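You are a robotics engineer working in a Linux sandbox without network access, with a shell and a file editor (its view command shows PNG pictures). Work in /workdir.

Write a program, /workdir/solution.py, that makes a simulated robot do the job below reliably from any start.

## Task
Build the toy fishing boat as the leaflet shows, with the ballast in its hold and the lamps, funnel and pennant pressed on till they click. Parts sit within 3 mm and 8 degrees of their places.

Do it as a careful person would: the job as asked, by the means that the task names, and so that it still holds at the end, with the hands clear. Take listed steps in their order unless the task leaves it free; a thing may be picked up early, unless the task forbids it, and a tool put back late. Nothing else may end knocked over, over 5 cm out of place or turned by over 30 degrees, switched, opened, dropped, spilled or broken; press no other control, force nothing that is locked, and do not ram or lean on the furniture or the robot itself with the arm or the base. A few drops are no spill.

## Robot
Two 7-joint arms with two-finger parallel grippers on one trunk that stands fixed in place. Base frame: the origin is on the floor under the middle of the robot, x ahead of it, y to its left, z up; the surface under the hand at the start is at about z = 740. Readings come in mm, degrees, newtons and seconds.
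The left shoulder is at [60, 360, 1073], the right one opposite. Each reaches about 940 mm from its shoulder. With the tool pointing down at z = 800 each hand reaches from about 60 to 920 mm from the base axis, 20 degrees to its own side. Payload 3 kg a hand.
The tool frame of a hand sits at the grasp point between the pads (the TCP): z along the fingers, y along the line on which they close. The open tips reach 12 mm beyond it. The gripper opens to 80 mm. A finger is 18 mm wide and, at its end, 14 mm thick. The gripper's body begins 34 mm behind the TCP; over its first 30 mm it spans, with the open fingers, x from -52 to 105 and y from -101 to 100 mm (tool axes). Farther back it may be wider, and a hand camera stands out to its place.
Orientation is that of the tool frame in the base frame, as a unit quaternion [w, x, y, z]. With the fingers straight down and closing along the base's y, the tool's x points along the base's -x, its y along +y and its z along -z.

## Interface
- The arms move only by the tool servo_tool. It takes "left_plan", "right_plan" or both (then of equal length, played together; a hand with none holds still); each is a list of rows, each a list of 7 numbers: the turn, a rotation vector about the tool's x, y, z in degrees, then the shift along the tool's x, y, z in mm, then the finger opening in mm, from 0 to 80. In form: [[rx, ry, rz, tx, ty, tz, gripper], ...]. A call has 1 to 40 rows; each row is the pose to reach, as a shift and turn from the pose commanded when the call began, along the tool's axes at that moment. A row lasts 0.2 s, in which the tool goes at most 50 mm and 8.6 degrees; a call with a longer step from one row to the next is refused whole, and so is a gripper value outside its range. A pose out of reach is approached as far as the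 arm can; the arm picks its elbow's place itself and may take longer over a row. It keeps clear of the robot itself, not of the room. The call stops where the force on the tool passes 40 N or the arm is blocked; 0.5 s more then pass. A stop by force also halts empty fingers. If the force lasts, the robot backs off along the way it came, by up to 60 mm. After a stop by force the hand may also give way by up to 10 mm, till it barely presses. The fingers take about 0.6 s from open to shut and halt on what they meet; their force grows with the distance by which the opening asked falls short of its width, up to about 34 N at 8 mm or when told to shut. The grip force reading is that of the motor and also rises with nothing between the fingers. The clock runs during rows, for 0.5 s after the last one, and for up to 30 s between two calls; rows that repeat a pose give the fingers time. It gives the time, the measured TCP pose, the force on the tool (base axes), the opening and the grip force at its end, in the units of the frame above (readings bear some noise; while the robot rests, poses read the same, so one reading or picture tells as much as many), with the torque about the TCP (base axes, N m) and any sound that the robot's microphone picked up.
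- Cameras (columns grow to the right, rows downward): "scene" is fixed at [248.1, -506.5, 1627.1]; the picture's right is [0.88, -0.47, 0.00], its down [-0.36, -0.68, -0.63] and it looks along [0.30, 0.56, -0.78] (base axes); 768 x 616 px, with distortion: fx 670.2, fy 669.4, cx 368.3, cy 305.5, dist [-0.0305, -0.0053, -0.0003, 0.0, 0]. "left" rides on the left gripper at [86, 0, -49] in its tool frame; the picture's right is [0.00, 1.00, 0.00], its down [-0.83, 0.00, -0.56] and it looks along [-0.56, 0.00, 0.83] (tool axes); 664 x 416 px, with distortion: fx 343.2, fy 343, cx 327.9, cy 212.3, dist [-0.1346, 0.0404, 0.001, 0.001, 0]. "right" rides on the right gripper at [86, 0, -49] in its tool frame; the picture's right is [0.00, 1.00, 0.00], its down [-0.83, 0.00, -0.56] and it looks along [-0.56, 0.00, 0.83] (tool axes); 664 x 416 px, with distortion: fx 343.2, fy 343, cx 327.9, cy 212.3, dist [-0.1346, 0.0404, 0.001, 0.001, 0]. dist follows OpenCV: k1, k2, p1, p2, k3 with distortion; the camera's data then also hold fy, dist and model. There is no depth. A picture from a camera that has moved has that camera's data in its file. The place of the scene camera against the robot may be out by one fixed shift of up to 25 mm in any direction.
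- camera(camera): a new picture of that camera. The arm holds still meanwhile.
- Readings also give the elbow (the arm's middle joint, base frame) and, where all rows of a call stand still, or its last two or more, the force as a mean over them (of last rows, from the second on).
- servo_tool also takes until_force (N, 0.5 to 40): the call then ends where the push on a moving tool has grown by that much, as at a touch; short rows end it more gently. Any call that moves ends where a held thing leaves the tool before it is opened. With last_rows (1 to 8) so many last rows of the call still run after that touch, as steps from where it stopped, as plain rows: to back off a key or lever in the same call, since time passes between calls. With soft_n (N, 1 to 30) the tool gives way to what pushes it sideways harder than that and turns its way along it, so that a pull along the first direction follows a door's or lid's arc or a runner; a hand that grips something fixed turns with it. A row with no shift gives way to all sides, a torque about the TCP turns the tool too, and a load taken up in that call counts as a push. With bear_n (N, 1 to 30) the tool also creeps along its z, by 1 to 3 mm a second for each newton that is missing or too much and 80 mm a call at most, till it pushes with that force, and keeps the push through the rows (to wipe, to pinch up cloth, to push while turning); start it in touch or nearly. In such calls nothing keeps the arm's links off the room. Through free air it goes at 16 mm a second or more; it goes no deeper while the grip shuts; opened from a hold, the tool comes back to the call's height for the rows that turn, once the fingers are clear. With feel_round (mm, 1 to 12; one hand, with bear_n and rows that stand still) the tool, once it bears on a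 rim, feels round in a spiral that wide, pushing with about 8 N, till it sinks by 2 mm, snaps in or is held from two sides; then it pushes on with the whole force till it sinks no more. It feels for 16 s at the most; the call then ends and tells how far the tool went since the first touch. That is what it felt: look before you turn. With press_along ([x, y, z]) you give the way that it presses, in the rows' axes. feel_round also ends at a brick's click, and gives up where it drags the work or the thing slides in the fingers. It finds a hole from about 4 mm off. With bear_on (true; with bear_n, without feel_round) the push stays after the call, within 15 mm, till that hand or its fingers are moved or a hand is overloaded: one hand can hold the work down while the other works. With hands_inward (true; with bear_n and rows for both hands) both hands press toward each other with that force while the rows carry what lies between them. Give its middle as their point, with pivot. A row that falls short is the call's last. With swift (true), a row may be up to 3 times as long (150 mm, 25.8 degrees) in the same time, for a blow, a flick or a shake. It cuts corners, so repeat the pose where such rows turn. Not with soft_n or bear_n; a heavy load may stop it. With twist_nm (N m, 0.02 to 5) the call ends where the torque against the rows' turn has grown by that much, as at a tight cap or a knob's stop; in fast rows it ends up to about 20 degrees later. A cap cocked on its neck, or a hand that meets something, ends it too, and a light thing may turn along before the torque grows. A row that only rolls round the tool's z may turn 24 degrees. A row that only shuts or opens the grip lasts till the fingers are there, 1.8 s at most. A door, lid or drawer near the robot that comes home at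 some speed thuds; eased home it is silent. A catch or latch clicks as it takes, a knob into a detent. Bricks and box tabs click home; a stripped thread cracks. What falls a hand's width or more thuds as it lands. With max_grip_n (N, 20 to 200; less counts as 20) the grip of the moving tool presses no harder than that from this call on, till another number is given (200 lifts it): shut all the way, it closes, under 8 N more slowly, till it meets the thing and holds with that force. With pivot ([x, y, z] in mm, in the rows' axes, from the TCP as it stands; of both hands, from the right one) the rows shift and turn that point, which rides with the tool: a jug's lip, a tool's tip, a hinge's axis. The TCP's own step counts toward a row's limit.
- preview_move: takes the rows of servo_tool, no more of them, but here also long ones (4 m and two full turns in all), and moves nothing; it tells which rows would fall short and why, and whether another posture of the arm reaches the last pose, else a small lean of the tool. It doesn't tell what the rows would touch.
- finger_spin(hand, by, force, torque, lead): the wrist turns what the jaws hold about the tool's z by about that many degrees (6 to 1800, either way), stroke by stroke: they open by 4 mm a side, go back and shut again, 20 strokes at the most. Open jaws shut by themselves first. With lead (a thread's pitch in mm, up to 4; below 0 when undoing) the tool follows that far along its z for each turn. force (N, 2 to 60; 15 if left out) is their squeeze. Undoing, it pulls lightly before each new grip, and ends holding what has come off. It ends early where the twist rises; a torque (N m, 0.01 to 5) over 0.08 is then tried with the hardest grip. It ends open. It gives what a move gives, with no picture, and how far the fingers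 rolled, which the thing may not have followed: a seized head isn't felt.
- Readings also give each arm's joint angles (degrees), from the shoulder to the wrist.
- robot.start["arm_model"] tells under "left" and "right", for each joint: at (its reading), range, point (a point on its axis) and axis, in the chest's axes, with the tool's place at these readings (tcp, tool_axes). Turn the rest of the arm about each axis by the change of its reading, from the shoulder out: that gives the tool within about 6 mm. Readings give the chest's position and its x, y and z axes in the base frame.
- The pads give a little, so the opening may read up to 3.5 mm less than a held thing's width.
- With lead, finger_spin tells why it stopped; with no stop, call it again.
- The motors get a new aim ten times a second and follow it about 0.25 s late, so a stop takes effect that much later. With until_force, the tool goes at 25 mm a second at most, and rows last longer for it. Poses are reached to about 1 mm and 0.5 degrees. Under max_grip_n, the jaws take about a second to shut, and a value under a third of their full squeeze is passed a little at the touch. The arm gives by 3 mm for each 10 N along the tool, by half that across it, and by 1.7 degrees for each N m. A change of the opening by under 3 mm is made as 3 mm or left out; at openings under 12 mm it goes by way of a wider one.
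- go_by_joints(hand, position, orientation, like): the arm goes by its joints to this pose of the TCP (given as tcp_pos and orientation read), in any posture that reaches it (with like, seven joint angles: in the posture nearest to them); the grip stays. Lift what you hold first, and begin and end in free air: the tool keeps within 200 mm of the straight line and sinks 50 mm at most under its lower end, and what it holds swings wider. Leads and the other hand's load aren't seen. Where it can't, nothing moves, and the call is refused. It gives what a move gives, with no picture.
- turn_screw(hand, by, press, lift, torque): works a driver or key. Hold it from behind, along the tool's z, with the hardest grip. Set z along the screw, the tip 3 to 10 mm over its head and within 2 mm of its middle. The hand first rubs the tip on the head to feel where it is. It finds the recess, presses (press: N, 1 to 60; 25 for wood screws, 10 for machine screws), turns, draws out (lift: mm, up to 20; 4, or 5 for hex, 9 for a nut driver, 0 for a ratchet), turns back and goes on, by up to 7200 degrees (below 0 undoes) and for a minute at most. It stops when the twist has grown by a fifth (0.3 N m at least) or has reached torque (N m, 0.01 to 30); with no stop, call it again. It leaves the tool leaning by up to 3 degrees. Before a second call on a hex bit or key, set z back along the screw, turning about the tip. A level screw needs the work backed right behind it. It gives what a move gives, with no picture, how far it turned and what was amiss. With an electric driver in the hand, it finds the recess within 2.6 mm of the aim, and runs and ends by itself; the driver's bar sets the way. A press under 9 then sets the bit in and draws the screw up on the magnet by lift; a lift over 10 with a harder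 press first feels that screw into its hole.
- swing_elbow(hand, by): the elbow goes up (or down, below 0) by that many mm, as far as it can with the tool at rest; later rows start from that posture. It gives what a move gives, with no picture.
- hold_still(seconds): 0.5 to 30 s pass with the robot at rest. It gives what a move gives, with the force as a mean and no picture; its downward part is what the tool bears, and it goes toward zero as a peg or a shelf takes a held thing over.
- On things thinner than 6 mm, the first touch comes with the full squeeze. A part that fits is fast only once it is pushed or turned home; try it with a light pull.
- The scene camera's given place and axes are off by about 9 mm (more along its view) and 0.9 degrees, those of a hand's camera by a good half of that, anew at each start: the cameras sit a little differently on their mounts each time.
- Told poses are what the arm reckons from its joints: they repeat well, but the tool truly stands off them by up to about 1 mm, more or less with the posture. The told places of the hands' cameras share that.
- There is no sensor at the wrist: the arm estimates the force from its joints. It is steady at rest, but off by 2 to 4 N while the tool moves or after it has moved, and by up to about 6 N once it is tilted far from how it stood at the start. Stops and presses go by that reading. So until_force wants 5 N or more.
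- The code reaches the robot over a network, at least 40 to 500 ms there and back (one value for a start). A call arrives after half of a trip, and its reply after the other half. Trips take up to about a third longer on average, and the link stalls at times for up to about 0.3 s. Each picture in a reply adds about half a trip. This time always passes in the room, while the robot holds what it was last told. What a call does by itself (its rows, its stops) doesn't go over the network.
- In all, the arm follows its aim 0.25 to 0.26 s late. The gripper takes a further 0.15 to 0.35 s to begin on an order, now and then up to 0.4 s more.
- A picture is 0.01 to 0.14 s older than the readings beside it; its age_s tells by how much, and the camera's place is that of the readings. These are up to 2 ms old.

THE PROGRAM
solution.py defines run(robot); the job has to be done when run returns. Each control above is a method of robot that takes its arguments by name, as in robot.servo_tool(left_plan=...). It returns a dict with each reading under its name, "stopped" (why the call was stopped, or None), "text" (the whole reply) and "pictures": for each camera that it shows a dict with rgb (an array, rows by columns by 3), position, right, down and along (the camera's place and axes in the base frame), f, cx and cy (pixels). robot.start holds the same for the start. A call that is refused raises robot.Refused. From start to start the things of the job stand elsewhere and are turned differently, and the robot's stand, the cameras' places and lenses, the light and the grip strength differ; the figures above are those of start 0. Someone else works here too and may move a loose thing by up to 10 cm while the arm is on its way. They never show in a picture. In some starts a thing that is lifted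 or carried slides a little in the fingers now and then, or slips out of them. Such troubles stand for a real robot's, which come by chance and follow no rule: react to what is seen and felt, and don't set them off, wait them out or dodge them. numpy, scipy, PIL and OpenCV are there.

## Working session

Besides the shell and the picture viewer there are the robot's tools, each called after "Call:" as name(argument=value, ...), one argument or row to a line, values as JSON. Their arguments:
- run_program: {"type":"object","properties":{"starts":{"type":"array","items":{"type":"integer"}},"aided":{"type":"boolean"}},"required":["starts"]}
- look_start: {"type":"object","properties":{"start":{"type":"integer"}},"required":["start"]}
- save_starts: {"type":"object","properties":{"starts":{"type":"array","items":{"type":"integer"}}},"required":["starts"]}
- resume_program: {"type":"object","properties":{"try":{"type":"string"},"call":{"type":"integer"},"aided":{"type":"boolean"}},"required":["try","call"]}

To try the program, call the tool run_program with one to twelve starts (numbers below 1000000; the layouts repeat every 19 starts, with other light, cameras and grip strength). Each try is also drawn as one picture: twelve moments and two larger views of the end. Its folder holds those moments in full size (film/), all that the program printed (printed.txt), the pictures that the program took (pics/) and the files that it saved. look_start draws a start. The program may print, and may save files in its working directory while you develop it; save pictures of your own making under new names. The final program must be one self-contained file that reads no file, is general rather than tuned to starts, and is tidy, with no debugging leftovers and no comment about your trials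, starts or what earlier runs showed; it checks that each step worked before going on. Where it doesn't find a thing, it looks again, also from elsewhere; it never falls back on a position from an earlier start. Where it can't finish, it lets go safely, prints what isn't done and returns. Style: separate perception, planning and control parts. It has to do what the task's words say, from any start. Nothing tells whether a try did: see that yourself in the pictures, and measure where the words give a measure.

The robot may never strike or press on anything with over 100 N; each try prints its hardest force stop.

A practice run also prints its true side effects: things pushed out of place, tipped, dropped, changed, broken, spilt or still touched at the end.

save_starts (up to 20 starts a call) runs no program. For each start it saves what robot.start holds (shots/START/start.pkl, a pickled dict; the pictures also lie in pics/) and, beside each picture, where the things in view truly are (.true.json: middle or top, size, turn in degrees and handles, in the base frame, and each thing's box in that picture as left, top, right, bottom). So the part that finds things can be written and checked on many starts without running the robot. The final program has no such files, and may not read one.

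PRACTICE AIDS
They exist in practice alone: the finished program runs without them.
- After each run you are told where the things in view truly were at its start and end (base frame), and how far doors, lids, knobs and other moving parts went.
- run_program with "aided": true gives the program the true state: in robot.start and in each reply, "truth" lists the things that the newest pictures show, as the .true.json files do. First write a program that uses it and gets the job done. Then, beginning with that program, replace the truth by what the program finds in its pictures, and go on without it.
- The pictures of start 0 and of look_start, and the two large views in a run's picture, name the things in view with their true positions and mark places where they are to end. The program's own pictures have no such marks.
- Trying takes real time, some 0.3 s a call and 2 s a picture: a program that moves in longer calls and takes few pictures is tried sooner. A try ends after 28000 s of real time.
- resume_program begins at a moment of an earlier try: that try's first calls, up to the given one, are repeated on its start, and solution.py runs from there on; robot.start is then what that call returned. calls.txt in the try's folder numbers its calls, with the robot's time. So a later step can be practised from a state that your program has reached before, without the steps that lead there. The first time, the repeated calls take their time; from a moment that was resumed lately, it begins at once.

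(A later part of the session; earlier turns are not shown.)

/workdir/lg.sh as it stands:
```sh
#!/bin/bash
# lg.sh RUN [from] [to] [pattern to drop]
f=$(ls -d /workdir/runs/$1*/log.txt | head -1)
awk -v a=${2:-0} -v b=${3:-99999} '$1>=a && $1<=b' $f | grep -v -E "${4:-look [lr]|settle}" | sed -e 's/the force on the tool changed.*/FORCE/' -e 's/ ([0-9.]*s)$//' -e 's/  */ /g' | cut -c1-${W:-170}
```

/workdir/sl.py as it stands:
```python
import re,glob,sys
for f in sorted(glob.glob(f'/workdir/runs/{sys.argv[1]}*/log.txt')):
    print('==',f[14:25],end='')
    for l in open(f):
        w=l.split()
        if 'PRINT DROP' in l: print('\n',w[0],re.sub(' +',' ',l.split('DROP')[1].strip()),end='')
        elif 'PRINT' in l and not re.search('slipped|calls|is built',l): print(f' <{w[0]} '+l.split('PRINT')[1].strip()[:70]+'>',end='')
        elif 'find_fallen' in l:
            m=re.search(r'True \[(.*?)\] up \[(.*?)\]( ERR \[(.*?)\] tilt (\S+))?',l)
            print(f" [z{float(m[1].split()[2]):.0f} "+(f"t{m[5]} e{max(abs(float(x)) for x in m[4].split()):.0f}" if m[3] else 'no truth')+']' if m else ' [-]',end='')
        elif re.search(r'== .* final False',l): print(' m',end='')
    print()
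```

Call:
run_program(
  starts=[29,30,31,32,33,34],
  aided=true,
)

```text
start 29: the program ran to its end; ended at 1250 s after 493 calls; force stops 0; side effects: none; picture: runs/036_start29/film.png
truly, at the start (base frame, mm): ballast weight middle [710.0, -348.0, 750.0], turned -6.0 degrees; hatch cover middle [604.0, -379.0, 751.0], turned 140.0 degrees; deck house middle [563.0, 382.0, 752.0], turned -21.0 degrees; wheelhouse middle [762.0, 231.0, 753.0], turned -3.0 degrees; wheelhouse roof middle [359.0, 98.0, 744.0], turned 112.0 degrees; net drum middle [558.0, 266.0, 755.0], turned -106.0 degrees; toy lifebuoy middle [786.0, 17.0, 745.0], turned -3.0 degrees; mast middle [727.0, -246.0, 809.0], turned -98.0 degrees; lookout tub middle [492.0, -210.0, 747.0], turned 163.0 degrees; roof lamp middle [710.0, -36.0, 747.0], turned -178.0 degrees; port lamp middle [672.0, 236.0, 747.0], turned -175.0 degrees; starboard lamp middle [736.0, -75.0, 747.0], turned -100.0 degrees; ship funnel middle [776.0, 293.0, 752.0], turned 103.0 degrees; pennant middle [332.0, -273.0, 745.0], turned -84.0 degrees; toy hull middle [610.0, 0.0, 809.0], turned -90.0 degrees; mast block middle [727.0, -246.0, 754.0], turned -98.0 degrees
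truly, at the end (base frame, mm): hatch cover middle [610.0, -67.0, 802.0], turned 90.0 degrees; deck house middle [610.0, 17.0, 809.0], turned -90.0 degrees; wheelhouse middle [609.0, -7.0, 834.0], turned -90.0 degrees; wheelhouse roof middle [610.0, -7.0, 851.0], turned 90.0 degrees; net drum middle [610.0, 100.0, 814.0], turned -90.0 degrees; toy lifebuoy middle [610.0, 150.0, 802.0], turned -91.0 degrees; mast middle [610.0, -124.0, 830.0], turned 174.0 degrees; lookout tub middle [610.0, -125.0, 871.0], turned 67.0 degrees; roof lamp middle [610.0, -6.0, 867.0], turned -78.0 degrees; port lamp middle [652.0, -6.0, 807.0], turned -75.0 degrees; starboard lamp middle [568.0, -6.0, 807.0], turned -2.0 degrees; ship funnel middle [610.0, 42.0, 840.0], turned 3.0 degrees; pennant middle [609.0, -138.0, 898.0], turned -92.0 degrees
hatch cover: it has slipped out of the fingers
deck house: it has slipped out of the fingers
pennant: it has slipped out of the fingers
The boat is built.
calls 493 pictures 119 clock 1249.6 real 846

start 30: the program ran to its end; ended at 1082 s after 456 calls; force stops 0; side effects: none; picture: runs/036_start30/film.png
truly, at the start (base frame, mm): ballast weight middle [570.0, -306.0, 750.0], turned -93.0 degrees; hatch cover middle [489.0, -89.0, 751.0], turned -174.0 degrees; deck house middle [471.0, 322.0, 752.0], turned 0.0 degrees; wheelhouse middle [537.0, 106.0, 753.0], turned 177.0 degrees; wheelhouse roof middle [787.0, 171.0, 744.0], turned 117.0 degrees; net drum middle [463.0, 156.0, 755.0], turned -113.0 degrees; toy lifebuoy middle [759.0, 83.0, 745.0], turned -172.0 degrees; mast middle [779.0, -250.0, 809.0], turned -95.0 degrees; lookout tub middle [506.0, 1.0, 747.0], turned -179.0 degrees; roof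 lamp middle [678.0, -291.0, 747.0], turned -168.0 degrees; port lamp middle [638.0, -302.0, 747.0], turned -16.0 degrees; starboard lamp middle [546.0, -170.0, 747.0], turned 82.0 degrees; ship funnel middle [785.0, -135.0, 752.0], turned -75.0 degrees; pennant middle [746.0, -450.0, 745.0], turned 151.0 degrees; toy hull middle [660.0, 0.0, 809.0], turned -90.0 degrees; mast block middle [779.0, -250.0, 754.0], turned -95.0 degrees
truly, at the end (base frame, mm): hatch cover middle [658.0, -65.0, 802.0], turned -90.0 degrees; deck house middle [659.0, 20.0, 809.0], turned -90.0 degrees; wheelhouse middle [659.0, -3.0, 834.0], turned -90.0 degrees; wheelhouse roof middle [659.0, -3.0, 851.0], turned 0.0 degrees; net drum middle [660.0, 103.0, 814.0], turned 90.0 degrees; toy lifebuoy middle [660.0, 153.0, 802.0], turned 94.0 degrees; mast middle [658.0, -121.0, 830.0], turned 168.0 degrees; lookout tub middle [658.0, -121.0, 871.0], turned 88.0 degrees; roof lamp middle [659.0, -3.0, 867.0], turned -1.0 degrees; port lamp middle [701.0, -3.0, 807.0], turned -27.0 degrees; starboard lamp middle [617.0, -3.0, 807.0], turned 75.0 degrees; ship funnel middle [659.0, 45.0, 840.0], turned -101.0 degrees; pennant middle [658.0, -135.0, 898.0], turned -91.0 degrees
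The boat is built.
calls 456 pictures 104 clock 1081.7 real 705

start 31: the program ran to its end; ended at 1209 s after 446 calls; force stops 0; side effects: none; picture: runs/036_start31/film.png
truly, at the start (base frame, mm): ballast weight middle [512.0, -254.0, 750.0], turned 123.0 degrees; hatch cover middle [644.0, -220.0, 751.0], turned -117.0 degrees; deck house middle [685.0, 339.0, 752.0], turned -89.0 degrees; wheelhouse middle [488.0, 303.0, 753.0], turned -26.0 degrees; wheelhouse roof middle [767.0, 367.0, 744.0], turned -72.0 degrees; net drum middle [813.0, 236.0, 755.0], turned -19.0 degrees; toy lifebuoy middle [548.0, -50.0, 745.0], turned -155.0 degrees; mast middle [785.0, -245.0, 809.0], turned -110.0 degrees; lookout tub middle [686.0, -342.0, 747.0], turned -44.0 degrees; roof lamp middle [521.0, -167.0, 747.0], turned 60.0 degrees; port lamp middle [772.0, 85.0, 747.0], turned 103.0 degrees; starboard lamp middle [540.0, 208.0, 747.0], turned 57.0 degrees; ship funnel middle [497.0, 110.0, 752.0], turned -80.0 degrees; pennant middle [768.0, -19.0, 745.0], turned -79.0 degrees; toy hull middle [660.0, 50.0, 809.0], turned -90.0 degrees; mast block middle [785.0, -245.0, 754.0], turned -110.0 degrees
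truly, at the end (base frame, mm): hatch cover middle [660.0, -17.0, 802.0], turned 90.0 degrees; deck house middle [661.0, 67.0, 809.0], turned -90.0 degrees; wheelhouse middle [660.0, 44.0, 834.0], turned -90.0 degrees; wheelhouse roof middle [660.0, 44.0, 851.0], turned -90.0 degrees; net drum middle [660.0, 150.0, 814.0], turned -90.0 degrees; toy lifebuoy middle [661.0, 200.0, 802.0], turned 87.0 degrees; mast middle [660.0, -74.0, 830.0], turned 161.0 degrees; lookout tub middle [661.0, -74.0, 871.0], turned -79.0 degrees; roof lamp middle [660.0, 44.0, 867.0], turned -61.0 degrees; port lamp middle [702.0, 44.0, 807.0], turned -175.0 degrees; starboard lamp middle [618.0, 44.0, 807.0], turned 160.0 degrees; ship funnel middle [660.0, 92.0, 840.0], turned -108.0 degrees; pennant middle [661.0, -87.0, 898.0], turned -88.0 degrees
The boat is built.
calls 446 pictures 102 clock 1208.9 real 760

start 32: the program ran to its end; ended at 1192 s after 478 calls; force stops 0; side effects: none; picture: runs/036_start32/film.png
truly, at the start (base frame, mm): ballast weight middle [590.0, -254.0, 750.0], turned 1.0 degrees; hatch cover middle [504.0, 46.0, 751.0], turned -109.0 degrees; deck house middle [556.0, 331.0, 752.0], turned 14.0 degrees; wheelhouse middle [873.0, 325.0, 753.0], turned -86.0 degrees; wheelhouse roof middle [779.0, 261.0, 744.0], turned -37.0 degrees; net drum middle [810.0, 151.0, 755.0], turned 130.0 degrees; toy lifebuoy middle [488.0, 159.0, 745.0], turned 85.0 degrees; mast middle [765.0, -184.0, 809.0], turned -78.0 degrees; lookout tub middle [534.0, -82.0, 747.0], turned 94.0 degrees; roof lamp middle [846.0, -249.0, 747.0], turned 129.0 degrees; port lamp middle [819.0, -123.0, 747.0], turned -161.0 degrees; starboard lamp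 middle [682.0, 300.0, 747.0], turned -156.0 degrees; ship funnel middle [734.0, 353.0, 752.0], turned 60.0 degrees; pennant middle [814.0, -306.0, 745.0], turned 171.0 degrees; mast block middle [765.0, -184.0, 754.0], turned -78.0 degrees; toy hull middle [660.0, 50.0, 809.0], turned -90.0 degrees
truly, at the end (base frame, mm): hatch cover middle [659.0, -15.0, 802.0], turned 90.0 degrees; deck house middle [659.0, 68.0, 809.0], turned -90.0 degrees; wheelhouse middle [659.0, 45.0, 834.0], turned 0.0 degrees; wheelhouse roof middle [659.0, 45.0, 851.0], turned 0.0 degrees; net drum middle [660.0, 151.0, 814.0], turned 90.0 degrees; toy lifebuoy middle [659.0, 202.0, 802.0], turned 3.0 degrees; mast middle [659.0, -73.0, 830.0], turned -131.0 degrees; lookout tub middle [659.0, -73.0, 871.0], turned -25.0 degrees; roof lamp middle [659.0, 45.0, 867.0], turned 73.0 degrees; port lamp middle [701.0, 45.0, 807.0], turned -76.0 degrees; starboard lamp middle [617.0, 45.0, 807.0], turned -127.0 degrees; ship funnel middle [659.0, 93.0, 840.0], turned -90.0 degrees; pennant middle [659.0, -87.0, 898.0], turned -90.0 degrees
The boat is built.
calls 478 pictures 107 clock 1191.7 real 775

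start 33: the program ran to its end; ended at 1221 s after 487 calls; force stops 0; side effects: none; picture: runs/036_start33/film.png
truly, at the start (base frame, mm): ballast weight middle [478.0, -50.0, 750.0], turned -111.0 degrees; hatch cover middle [691.0, -301.0, 751.0], turned 131.0 degrees; deck house middle [532.0, 424.0, 752.0], turned 88.0 degrees; wheelhouse middle [425.0, 221.0, 753.0], turned -163.0 degrees; wheelhouse roof middle [442.0, 119.0, 744.0], turned -76.0 degrees; net drum middle [561.0, 342.0, 755.0], turned -81.0 degrees; toy lifebuoy middle [721.0, 81.0, 745.0], turned -174.0 degrees; mast middle [647.0, -187.0, 809.0], turned -89.0 degrees; lookout tub middle [403.0, -183.0, 747.0], turned -135.0 degrees; roof lamp middle [765.0, -3.0, 747.0], turned -124.0 degrees; port lamp middle [773.0, 188.0, 747.0], turned -111.0 degrees; starboard lamp middle [499.0, 244.0, 747.0], turned 33.0 degrees; ship funnel middle [795.0, 70.0, 752.0], turned -177.0 degrees; pennant middle [757.0, -96.0, 745.0], turned -16.0 degrees; mast block middle [647.0, -187.0, 754.0], turned -89.0 degrees; toy hull middle [610.0, 50.0, 809.0], turned -90.0 degrees
truly, at the end (base frame, mm): hatch cover middle [610.0, -19.0, 802.0], turned 90.0 degrees; deck house middle [610.0, 65.0, 809.0], turned -90.0 degrees; wheelhouse middle [610.0, 43.0, 834.0], turned 180.0 degrees; wheelhouse roof middle [610.0, 43.0, 851.0], turned -90.0 degrees; net drum middle [611.0, 149.0, 814.0], turned 90.0 degrees; toy lifebuoy middle [610.0, 199.0, 802.0], turned 88.0 degrees; mast middle [610.0, -76.0, 830.0], turned -143.0 degrees; lookout tub middle [610.0, -76.0, 871.0], turned 149.0 degrees; roof lamp middle [610.0, 43.0, 867.0], turned -76.0 degrees; port lamp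 middle [652.0, 43.0, 807.0], turned 120.0 degrees; starboard lamp middle [568.0, 43.0, 807.0], turned -31.0 degrees; ship funnel middle [610.0, 91.0, 840.0], turned -101.0 degrees; pennant middle [610.0, -89.0, 898.0], turned -90.0 degrees
roof lamp: there is no way to take it
The boat is built.
calls 487 pictures 121 clock 1221.0 real 840

start 34: the program ran to its end; ended at 1066 s after 418 calls; force stops 0; side effects: none; picture: runs/036_start34/film.png
truly, at the start (base frame, mm): ballast weight middle [635.0, -259.0, 750.0], turned -47.0 degrees; hatch cover middle [852.0, -205.0, 751.0], turned 32.0 degrees; deck house middle [607.0, 359.0, 752.0], turned -79.0 degrees; wheelhouse middle [465.0, -12.0, 753.0], turned 115.0 degrees; wheelhouse roof middle [749.0, 421.0, 744.0], turned -111.0 degrees; net drum middle [733.0, 205.0, 755.0], turned -166.0 degrees; toy lifebuoy middle [459.0, 114.0, 745.0], turned 16.0 degrees; mast middle [727.0, -200.0, 809.0], turned -94.0 degrees; lookout tub middle [569.0, -281.0, 747.0], turned -164.0 degrees; roof lamp middle [745.0, 270.0, 747.0], turned -8.0 degrees; port lamp middle [518.0, 78.0, 747.0], turned -131.0 degrees; starboard lamp middle [720.0, -52.0, 747.0], turned 173.0 degrees; ship funnel middle [418.0, 191.0, 752.0], turned 74.0 degrees; pennant middle [521.0, -207.0, 745.0], turned 88.0 degrees; toy hull middle [610.0, 50.0, 809.0], turned -90.0 degrees; mast block middle [727.0, -200.0, 754.0], turned -94.0 degrees
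truly, at the end (base frame, mm): hatch cover middle [611.0, -15.0, 802.0], turned 90.0 degrees; deck house middle [610.0, 70.0, 809.0], turned -90.0 degrees; wheelhouse middle [610.0, 46.0, 834.0], turned 1.0 degrees; wheelhouse roof middle [610.0, 47.0, 851.0], turned -180.0 degrees; net drum middle [610.0, 152.0, 814.0], turned -90.0 degrees; toy lifebuoy middle [610.0, 203.0, 802.0], turned 1.0 degrees; mast middle [611.0, -72.0, 830.0], turned -157.0 degrees; lookout tub middle [611.0, -72.0, 871.0], turned 97.0 degrees; roof lamp middle [610.0, 46.0, 867.0], turned 101.0 degrees; port lamp middle [652.0, 47.0, 807.0], turned 60.0 degrees; starboard lamp middle [568.0, 46.0, 807.0], turned 55.0 degrees; ship funnel middle [610.0, 94.0, 840.0], turned -92.0 degrees; pennant middle [611.0, -85.0, 898.0], turned -88.0 degrees
The boat is built.
calls 418 pictures 103 clock 1066.0 real 703
```

```bash
cd /workdir; python3 sl.py 036; grep -h -E "leant|hardest" runs/036*/log.txt | head -20; grep -n "NONE" runs/036_start33/log.txt; ls runs/036_start33
```

```text
== 036_start29 m m m m m [z740 t0/0 e1] m [z740 t0/0 e0] m m m m m [z749 t99/99 e2] m
== 036_start30 m m m m m m m m m m
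== 036_start31 m m m m m m m m m
== 036_start32 m m m m m m m m m m m
== 036_start33 m m m m [z752 t90/90 e1] m m <321 roof lamp: there is no way to take it> [-] [z747 t91/90 e1] m m m m
== 036_start34 m m m m m m m m
628: 321  815.8 next_move == roof lamp NONE (2.0s)
calls.txt
film
film.png
log.txt
pics
pics.pkl
printed.txt
solution.py
```

View /workdir/runs/036_start33/film.png

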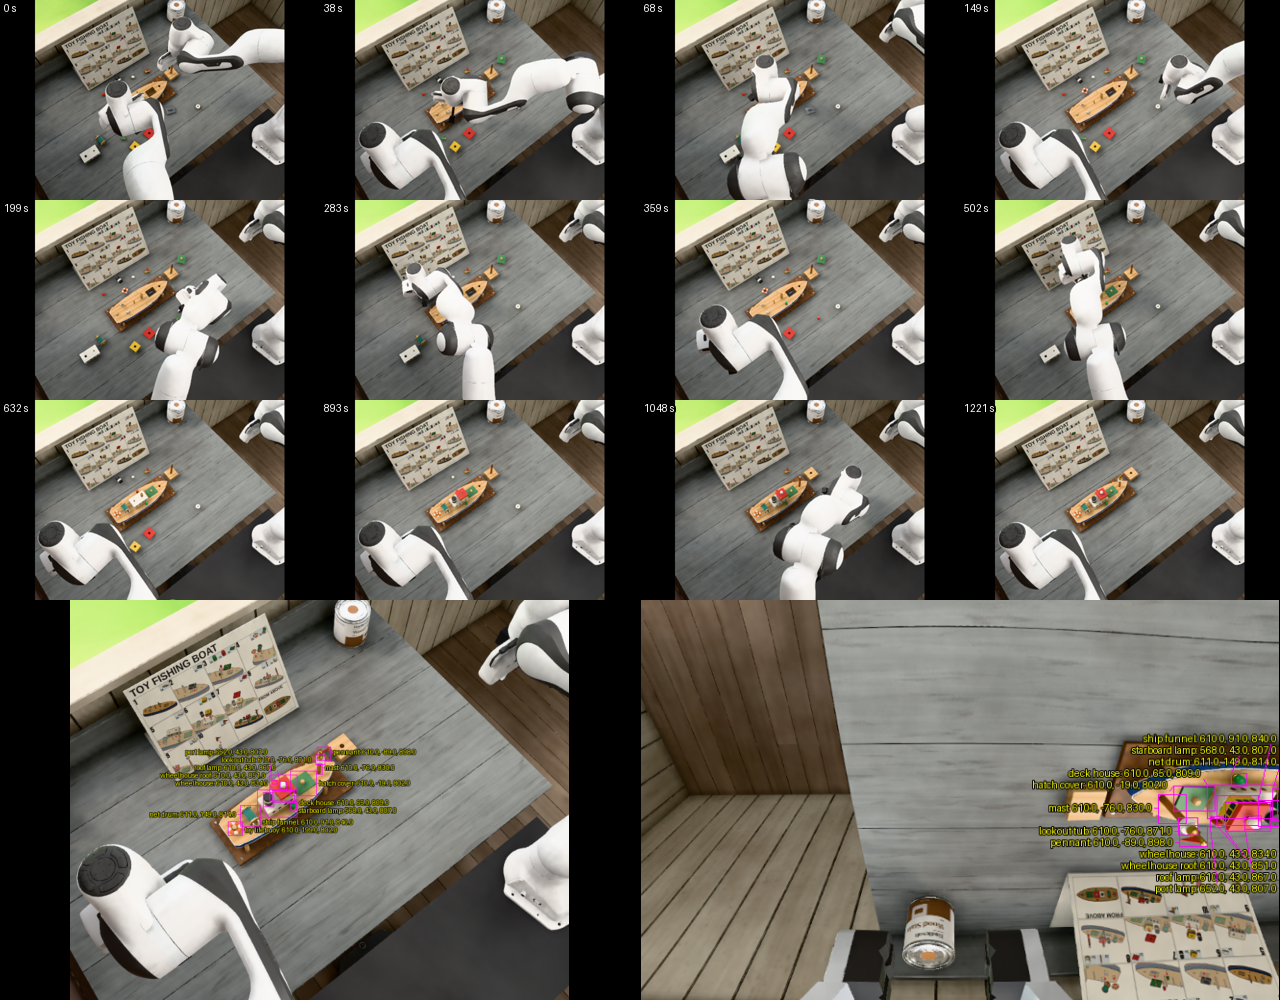

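```bash
cd /workdir; W=190 ./lg.sh 036_start33 318 330; grep -n "roof lamp" runs/036_start33/log.txt | head -20 | cut -c1-200; cat src/2_kit.py
```

```text
 318 812.6 servo r 21 7.0 [609.7, 42.0, 860.3] F [0.7, -0.9, 1.0] w 49.3 q [ 28 38 10 96 -8 47 -48] el -227 stopped in row 21 (right hand): FORCE
 318 812.6 insert roof True [ 0.14 -0.27 -0.17]
 318 812.6 opening roof gap 14.0 [ 3.1 6. 20.4 25. ] [ 3.1 6. 20.4 25. ] [ 3.1 6. 20.4 25. ]
 319 814.0 servo r 2 [609.7, 42.0, 860.3] F [0.1, -0.4, 0.7] w 63.3 q [ 28 38 10 96 -8 47 -48] el -227
 320 815.8 servo r 6 [610.4, 41.7, 914.7] F [-0.6, 1.4, -1.7] w 63.3 q [ 27 33 11 95 -7 52 -49] el -237
 321 815.8 confirm roof True [-0.03 0.66 -0.33 0.24 0.61 0.24] ERR [-0.1 -2.21 0.67] tilt 0/0 yaw -90.0/-0
 321 815.8 next_move == roof lamp NONE
 321 815.8 PRINT roof lamp: there is no way to take it
 321 815.8 route right to [ 868.5 -472.3 930.6] y-40 t-15 rows 22 top 931 room 18 
 322 823.5 servo r 23 [868.5, -471.5, 930.8] F [-0.9, -0.2, -0.7] w 80.1 q [ 5 55 -19 61 9 54 31] el -361
 323 823.5 note_loose roof lamp False e0.36 c0.58 [ 972.49 -425.7 740. ] up 1.0
 323 823.5 find_fallen roof lamp False 
 324 834.1 swing r 0 [868.2, -471.0, 931.2] F [-1.0, 0.2, 0.2] w 80.1 q [-3 53 -5 62 -5 53 37] el -384 right hand out of reach, approached as far as the arm can: row 1
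 324 834.1 route right to [ 420. -430. 1180.] y-0 t0 rows 28 top 1215 room 18 
 325 839.6 servo r 24 [379.8, -418.2, 1214.4] F [-1.2, 0.3, -0.6] w 80.1 q [ 0 -43 -7 136 -5 86 -2] el -369
 326 841.2 servo r 5 [419.8, -428.9, 1178.9] F [-0.8, -0.2, -0.3] w 80.1 q [ 1 -36 -9 136 -6 79 -6] el -375
 326 841.2 route left to [ 440. 380. 1070.] y-35 t20 rows 12 top 1181 room 18 
 327 844.4 servo l 13 [439.3, 379.8, 1070.9] F [0.7, 0.1, 1.5] w 79.8 q [ 3 -19 -1 137 -11 79 -29] el 362
 328 844.4 route left to [ 700. 380. 1070.] y-35 t20 rows 10 top 1070 room 18 
 329 847.3 servo l 11 [699.6, 379.3, 1070.1] F [1.5, 0.1, -0.9] w 79.8 q [ 3 28 -1 78 -10 91 -32] el 352
 330 847.3 route left to [ 680. 160. 1070.] y-35 t20 rows 9 top 1070 room 18 
65:  33   72.0 note_loose roof lamp True e0.70 c0.59 [ 986.65 -571.45  747.  ] up -0.0 (0.0s)
628: 321  815.8 next_move == roof lamp NONE (2.0s)
629: 321  815.8 PRINT roof lamp: there is no way to take it
633: 323  823.5 note_loose roof lamp False e0.36 c0.58 [ 972.49 -425.7   740.  ] up 1.0 (0.0s)
634: 323  823.5 find_fallen roof lamp False  (9.8s)
665: 343  868.3 note_loose roof lamp True e0.50 c0.74 [770.99   4.86 747.  ] up -0.0 (0.0s)
666: 343  868.3 find_fallen roof lamp True [770.99   4.86 747.  ] up [ 1.  0. -0.] ERR [ 1.07 -0.73 -0.01] tilt 91/90 yaw -124.0/-117 (18.5s)
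673: 343  868.3 next_move == roof lamp left cost 9.1 w20 [766.   -3.8 753.5] y-36 t0 > [625.1 396.7 753.5] y60 t0 final False (4.0s)
676: 344  893.2 opening roof lamp gap 14.0 [ 0.9  5.7 20.3 25. ] [ 0.9  5.7 20.3 25. ] [ 0.9  5.7 20.3 25. ] (0.1s)
682: 347  902.6 recognise roof lamp True [771.59   5.14 746.99] ERR [ 1.07 -0.08 -0.02] tilt 91/90 yaw -124.0/-119 (0.3s)
686: 349  904.4 recognise roof lamp True [772.     5.43 746.96] ERR [ 1.31  0.33 -0.04] tilt 91/90 yaw -124.0/-121 (0.4s)
693: 354  919.0 opening roof lamp gap 14.0 [ 0.5  5.3 19.9 25. ] [ 0.5  5.3 19.9 25. ] [ 0.5  5.3 19.9 25. ] (0.1s)
700: 356  922.1 next_move == roof lamp left cost 5.2 w14 [628.4 395.3 756.3] y-30 t46 > [632.2 401.  758. ] y-150 t-32 final False (1.9s)
701: 356  922.1 opening roof lamp gap 14.0 [ 0.9  4.2 14.2 20.1] [ 0.9  4.2 14.2 20.1] [ 0.9  4.2 14.2 20.1] (0.0s)
706: 358  929.1 recognise roof lamp True [615.9  404.27 746.99] ERR [ 0.97  0.29 -0.01] tilt 90/90 yaw 68.0/66 (0.1s)
710: 360  930.7 recognise roof lamp True [616.18 403.93 746.95] ERR [ 1.33  0.15 -0.05] tilt 90/90 yaw 68.0/66 (0.5s)
718: 366  948.0 opening roof lamp gap 14.0 [ 1.8  5.8 18.1 25. ] [ 1.8  5.8 18.1 25. ] [ 1.8  5.8 18.1 25. ] (0.0s)
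723: 368  951.8 next_move == roof lamp left cost 0.3 w14 [625.5 397.2 755.5] y90 t-0 > [609.9  40.8 872.7] y15 t-0 final True (1.3s)
729: 372  965.2 opening roof lamp gap 14.0 [ 2.9  7.7 22.3 25. ] [ 2.9  7.7 22.3 25. ] [ 2.9  7.7 22.3 25. ] (0.0s)
735: 375  971.5 recognise roof lamp True [628.52 399.94 739.99] ERR [ 1.52  0.93 -0.11] tilt 0/0 yaw -1.0/30 (0.2s)
# ======================================================================================
# The kit, as the leaflet shows it
# ======================================================================================

TABLE_Z = 740.0
DECK_HEIGHT, STAND_TOP, BLOCK_FLOOR = 57.0, 10.0, 8.0     # over the table

# The ranges of hue, saturation and brightness that each colour shows, measured against the table's grey.
PALETTE = {
    'table': ((-180, 180), (-1, 0.05), (-0.9, 0.3)),
    'white': ((-180, 180), (-1, 0.2), (0.28, 9)),
    'black': ((-180, 180), (-1, 0.25), (-9, -0.5)),
    'steel': ((90, 155), (0.03, 0.14), (-1.5, 0.4)),
    'paper': ((-100, -20), (0.04, 0.24), (-0.9, 0.5)),
    'red': ((-24, 10), (0.3, 9), (-9, 9)),
    'orange': ((-52, -15), (0.3, 9), (-9, 9)),
    'yellow': ((-88, -66), (0.3, 9), (-9, 9)),
    'brass': ((-92, -56), (0.25, 9), (-9, 9)),
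    'wood': ((-72, -42), (0.25, 1.0), (-0.7, 9)),
    'brown': ((-72, -36), (0.3, 9), (-9, -0.1)),
    'green': ((-162, -120), (0.25, 9), (-9, 9)),
    'teal': ((-190, -158), (0.15, 9), (-9, 9)),
    'blue': ((95, 150), (0.2, 9), (-9, 9)),
}
COLOURS = tuple(PALETTE)

# The hull's frame lies in the deck: x to the bow, y to port.
DECK_RIM = ((176.5, 0), (158.4, 14.6), (135.2, 27.8), (105.2, 39.8), (70.2, 48.8), (30.2, 53.9), (-19.8, 54.9),
            (-75.5, 53.6), (-129.4, 49.0), (-163.8, 42.6), (-174.9, 36.2))
HOLD_X, MAST_X, POST_X, PIN_X, FORK_X, BOLLARD_X, PEG_Y = 67.0, 124.0, 6.0, -42.0, -100.0, -150.0, 42.0
HOLD_DEPTH, MAST_DEPTH, MAST_SHOULDER, MAST_LENGTH, PENNANT_BORE = 28.0, 28.0, 95.0, 122.0, 10.5


def hull_shape():
    rim = np.array(DECK_RIM + tuple((x, -y) for x, y in DECK_RIM[:0:-1]))
    rings = [np.c_[rim, np.full(len(rim), z)] for z in (-45, -22, -2, 0)]
    hull = Shape(3.0).add(rings, ('black', 'blue', 'wood'), edges=False)
    body = hull.solids.pop()
    around_hold = ((1, 0, 0, HOLD_X - 26), (-1, 0, 0, -HOLD_X - 26), (0, 1, 0, -20), (0, -1, 0, -20))
    hull.solids += [np.r_[body, [plane]] for plane in around_hold]
    hull.outline(rings[-1], UP, wooden=True).hole(rectangle(52, 40, 0, (HOLD_X, 0)))
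    hull.spacing = 1.5
    hull.hole(circle(6.5, 0, (MAST_X, 0)))
    hull.add(box(10, 10, 0, 56.5, (POST_X, 0)) + [rectangle(7, 7, 58.5, (POST_X, 0))], 'wood')
    for x, y, radius, bottom, top in ((POST_X, 0, 2.5, 58.5, 68), (PIN_X, 0, 3, 0, 42), (POST_X, PEG_Y, 2.5, 0, 8.5),
                                      (POST_X, -PEG_Y, 2.5, 0, 8.5), (BOLLARD_X, 0, 7.5, 0, 14.5)):
        hull.add(lathe(((radius, bottom), (radius, top - 1), (radius - 1, top)), (x, y), 16), 'wood')
    for y, dx in product((-26, 26), (-6.5, 6.5)):
        hull.add(box(5, 5, 0, 25.3, (FORK_X + dx, y)), 'white', edges=False)
    return hull


def stand_shape():
    """The stand, in the frame of the hull that rests in it."""
    stand = Shape(5.0).add(box(380, 150, -DECK_HEIGHT, STAND_TOP - DECK_HEIGHT), 'brown')
    for (x, y), side in product(((-147, 54), (116, 46)), (-1, 1)):
        stand.add(lathe(((6.5, STAND_TOP - DECK_HEIGHT), (6.5, -8)), (x, side * y), 8), 'wood')
    return stand


def leaflet_shape():
    """The folded card, from the middle of its front foot, x away from the reader."""
    gable = np.array([(0, 0), (193, 0), (98, 265), (95, 265)], float)
    return Shape(9.0).add([np.c_[gable[:, 0], np.full(4, y), gable[:, 1]] for y in (210, -210)], 'paper')


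def page_shape():
    """What the leaflet is told by: its lower front, with bare table before it and at its sides."""
    page, leaning = Shape(6.0), pose(axes=rot('y', -70.3))
    page.add(box(120, 420, -1, 0, (60, 0)), 'paper', leaning).add(box(30, 420, -1, 0, (-15, 0)), 'table', edges=False)
    for side in (-1, 1):
        page.add(box(120, 40, -1, 0, (60, 230 * side)), 'table', leaning, edges=False)
    page.solids, page.edges = [], page.edges[(page.edges[:, 2] < 110) & (page.edges[:, 12] > 0)]
    return page


def block_shape():
    return Shape().add(box(60, 60, 0, 28), 'wood').hole(circle(7, 28))


def ballast_shape(colour='steel'):
    return Shape(rounding=1.2).add(box(50, 38, 0, 7.8), colour).add(box(24, 5.8, 7.8, 20), colour)


def hatch_shape():
    hatch = Shape(rounding=0.5).add(box(50, 38, 0, 7), 'green').add(box(58, 48, 7, 11), 'green')
    return hatch.add(lathe(((6, 11), (6, 22), (5, 23))), 'wood')


def lamp_shape(colour):
    profile = ((6.3, 0), (7, 1), (7, 3.7), (7, 15.2), (5.5, 18.3), (2.7, 19.8))
    return Shape(1.0).add(lathe(profile), ('brass',) * 2 + (colour,) * 3).hole(circle(3, 0), -UP)


def lifebuoy_shape():
    buoy = Shape(1.5)
    a = np.radians(np.arange(17) * 22.5 - 90)
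    buoy.add(lathe(np.c_[13 + 5 * np.cos(a), 5 + 5 * np.sin(a)]), 'orange', convex=False, buried=(16,))
    buoy.skin[heading(buoy.skin.T) % 90 > 54, 6] = COLOURS.index('white')
    for yaw in range(0, 360, 30):
        piece = Shape().add(lathe(((4.5, -3), (4.5, 3)), corners=8), 'orange',
                            pose(axes=rot('z', yaw)) @ pose((13, 0, 5), rot('x', 90)), edges=False)
        buoy.solids += piece.solids
    return buoy


def drum_shape():
    axle = pose((0, 0, 15), rot('x', 90))
    drum = Shape(1.5).add(lathe(((12.5, -18), (12.5, 18))), 'teal', axle)
    for a, b in ((-22, -18), (18, 22)):
        drum.add(lathe(((16.2, a), (16.2, b)), corners=8, phase=0.5), 'wood', axle)
    for a, b in ((-32, -22), (22, 32)):
        drum.add(lathe(((3, a), (3, b)), corners=16), 'brass', axle)
    return drum


def house_shape():
    house = Shape(rounding=1.3).add(box(90, 52, 0, 24), 'white')
    for z, normal in ((24, UP), (0, -UP)):
        house.hole(rectangle(11.3, 11.3, z, (23, 0)), normal).hole(circle(3.75, z, (-25, 0)), normal)
    for x, side in product((-28.5, -9.5, 9.5, 28.5), (-1, 1)):
        wall = pose((x, 26 * side, 13.5), rot('x', -90 * side))
        house.hole(apply(wall, circle(5, 0)), wall[:3, 2])
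    return house


def slab_shape(side, height, colour):
    slab = Shape(rounding=1.4).add(box(side, side, 0, height), colour)
    return slab.hole(rectangle(11.4, 11.4, height)).hole(rectangle(11.4, 11.4, 0), -UP)


def wheelhouse_shape():
    wheelhouse = slab_shape(42, 26, 'yellow')
    for yaw, along in product(range(0, 360, 90), (-12.5, 0, 12.5)):
        wall = pose(axes=rot('z', yaw)) @ pose((21, along, 17.2), rot('y', 90))
        wheelhouse.hole(apply(wall, rectangle(9.5, 9.5, 0)), wall[:3, 2])
    return wheelhouse


def funnel_shape():
    profile = ((12, 0), (12, 20.3), (12, 28.4), (12, 37), (11, 38))
    return Shape(1.5, 0.8).add(lathe(profile), ('black', 'white', 'black', 'black')).hole(circle(3.5, 0), -UP)


def mast_shape():
    mast = Shape(1.5).add(lathe(((5, 0), (6, 1), (6, MAST_SHOULDER))), 'brown')
    return mast.add(lathe(((3, MAST_SHOULDER), (3, MAST_LENGTH - 1), (2.2, MAST_LENGTH))), 'brown')


def tub_shape():
    tub = Shape(1.2).add(lathe(((8, 0), (8, 5))), 'white', buried=(1,)).add(lathe(((12, 5), (11.8, 14))), 'white')
    return tub.hole(circle(3.45, 14)).hole(circle(3.45, 0), -UP)


def pennant_shape():
    pennant = Shape(1.0).add(lathe(((6.8, 0), (7.5, 1), (7.5, 12), (3.6, 15))), 'brass')
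    pennant.add(lathe(((3.5, 15), (3.5, 34), (2.7, 35)), corners=16), 'brass').hole(circle(3.3, 0), -UP)
    flag, staff = ((3.5, 16.3), (34, 25), (34, 25.4), (3.5, 32.7)), len(pennant.edges)
    pennant.add([[(x, y, z) for x, z in flag] for y in (0.6, -0.6)], 'red').edges[staff:, 12] = 0
    return pennant


@dataclass(eq=False)
class Grip:
    """Where the pads may take a part, in its frame."""
    point: tuple
    width: float
    across: tuple = None        # the line on which the fingers close, or
    around: tuple = (0, 0, 1)   # the axis of a round place, which they may close on from any side
    floor: float = 0.0          # how low the fingertips may go on the upright part


@dataclass(eq=False)
class Part:
    name: str
    shape: Shape
    colours: tuple              # the colours to look for it by, the most telling first
    seat: tuple                 # its place on the hull, or on the mast
    lead: float                 # how far above the seat it begins to engage
    turns: int                  # how many turns about its z look alike; 0 if it is round
    grips: tuple
    sides: tuple = ()           # its directions that may point up when it is laid down
    tumbles: tuple = ()         # and those that may do so only after a fall
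    topple: float = 20.0        # how far it may lean when let go, and still fall onto its foot
    rolls: int = 1              # how many turns about its y look alike
    snaps: bool = False
    on_mast: bool = False

    @cached_property
    def rests(self):
        return [np.eye(4)] + [self.lying(np.array(up, float)) for up in self.sides + self.tumbles]

    def lying(self, up):
        """Its pose on a surface at z = 0, with this direction up."""
        axis = np.cross(up, UP) if abs(unit(up)[2]) < 0.999 else np.array([1.0, 0, 0])
        axes = turn(unit(axis) * angle_between(up, UP))
        return pose(-(self.shape.corners @ axes[2]).min() * UP, axes)

    def righted(self, placed):
        """The most upright of the poses that look like this one."""
        middle = self.shape.middle
        return max((placed @ pose(middle, rot('y', 360 * k / self.rolls)) @ pose(-middle) for k in range(self.rolls)),
                   key=itemgetter((2, 2)))

    def settled(self, placed):
        """How it comes to rest on the table when it is let go in this pose."""
        up = placed[2, :3]
        ups = [rot('z', yaw) @ rest[2, :3] for rest in self.rests
               for yaw in (np.arange(0, 360, 360 / self.turns) if self.turns else [heading(up) - heading(rest[2])])]
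        nearest = placed[:3, :3] @ max(ups, key=lambda other: other @ up)
        axes = turn(unit(np.cross(nearest, UP)) * angle_between(nearest, UP)) @ placed[:3, :3]
        return on_table(self, axes, apply(placed, self.shape.middle)[:2])


def on_table(part, axes, spot):
    """The part's pose with these axes when it touches the table, its middle over the spot."""
    return pose(np.r_[spot - (axes @ part.shape.middle)[:2], TABLE_Z - (part.shape.corners @ axes[2]).min()], axes)


def kit():
    """The loose parts, in the leaflet's order."""
    x, y, z, under = (1, 0, 0), (0, 1, 0), (0, 0, 1), (0, 0, -1)
    lamp_grips = (Grip((0, 0, 13.5), 14, floor=2), Grip((0, 0, 10), 20, z))

    def lamp(name, colour, seat):
        return Part(name, lamp_shape(colour), (colour,), seat, 9, 0, lamp_grips, (x,), snaps=True)

    return [
        Part('ballast', ballast_shape(), ('steel',), (HOLD_X, 0, -HOLD_DEPTH), HOLD_DEPTH, 2,
             (Grip((0, 0, 17), 5.8, y, floor=8.5), Grip((0, 0, 4), 38, y), Grip((0, 0, 4), 50, x)),
             tumbles=((0, -12.2, -16.1),), topple=66),
        lamp('starboard lamp', 'green', (POST_X, -PEG_Y, 0)),
        lamp('port lamp', 'red', (POST_X, PEG_Y, 0)),
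        Part('hatch cover', hatch_shape(), ('green',), (HOLD_X, 0, -7), 7, 2,
             (Grip((0, 0, 19), 12, floor=11), Grip((0, 0, 9), 48, y), Grip((0, 0, 9), 58, x)),
             tumbles=((0, -12, -19), (-12, 0, -24)), topple=72),
        Part('net drum', drum_shape(), ('teal',), (FORK_X, 0, 2), 23.5, 2,
             (Grip((0, 0, 15), 25, around=y), Grip((0, 0, 15), 64, y), Grip((0, 0, 25), 44, y, floor=18.5)),
             rolls=8),
        Part('lifebuoy', lifebuoy_shape(), ('orange',), (BOLLARD_X, 0, 0), 14.5, 4, (Grip((0, 0, 5), 36),)),
        Part('deck house', house_shape(), ('white',), (POST_X - 23, 0, 0), 68, 1,
             tuple(Grip((along, 0, 21), 52, y) for along in (-6, -12, -18, 6, -30, 18, 30)) + (Grip((0, 0, 8), 52, y),),
             tumbles=(under, x, (-1, 0, 0)), topple=40),
        Part('funnel', funnel_shape(), ('white', 'black'), (PIN_X, 0, 24), 18, 0,
             (Grip((0, 0, 24), 24), Grip((0, 0, 19), 38, z)), (x,), (under,), snaps=True),
        Part('wheelhouse', wheelhouse_shape(), ('yellow',), (POST_X, 0, 24), 44, 4,
             (Grip((0, 0, 18), 42, x), Grip((0, 0, 18), 42, y)), tumbles=(x, under), topple=30),
        Part('roof', slab_shape(50, 9, 'red'), ('red',), (POST_X, 0, 50), 18, 4,
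             (Grip((0, 0, 5), 50, x), Grip((0, 0, 5), 50, y))),
        lamp('roof lamp', 'white', (POST_X, 0, 60)),
        Part('mast', mast_shape(), ('brown',), (MAST_X, 0, -MAST_DEPTH), MAST_DEPTH, 0, (Grip((0, 0, 93), 12),),
             tumbles=(x,)),
        Part('lookout tub', tub_shape(), ('white',), (0, 0, MAST_SHOULDER), MAST_LENGTH - MAST_SHOULDER, 0,
             (Grip((0, 0, 10), 24),), tumbles=(x, under), on_mast=True),
        Part('pennant', pennant_shape(), ('brass', 'red'), (0, 0, MAST_LENGTH - PENNANT_BORE), PENNANT_BORE, 1,
             (Grip((0, 0, 6), 15), Grip((0, 0, 12), 15)),
             ((-0.14, 0.978, -0.156), (-0.14, -0.978, -0.156)), snaps=True, on_mast=True),
    ]
```

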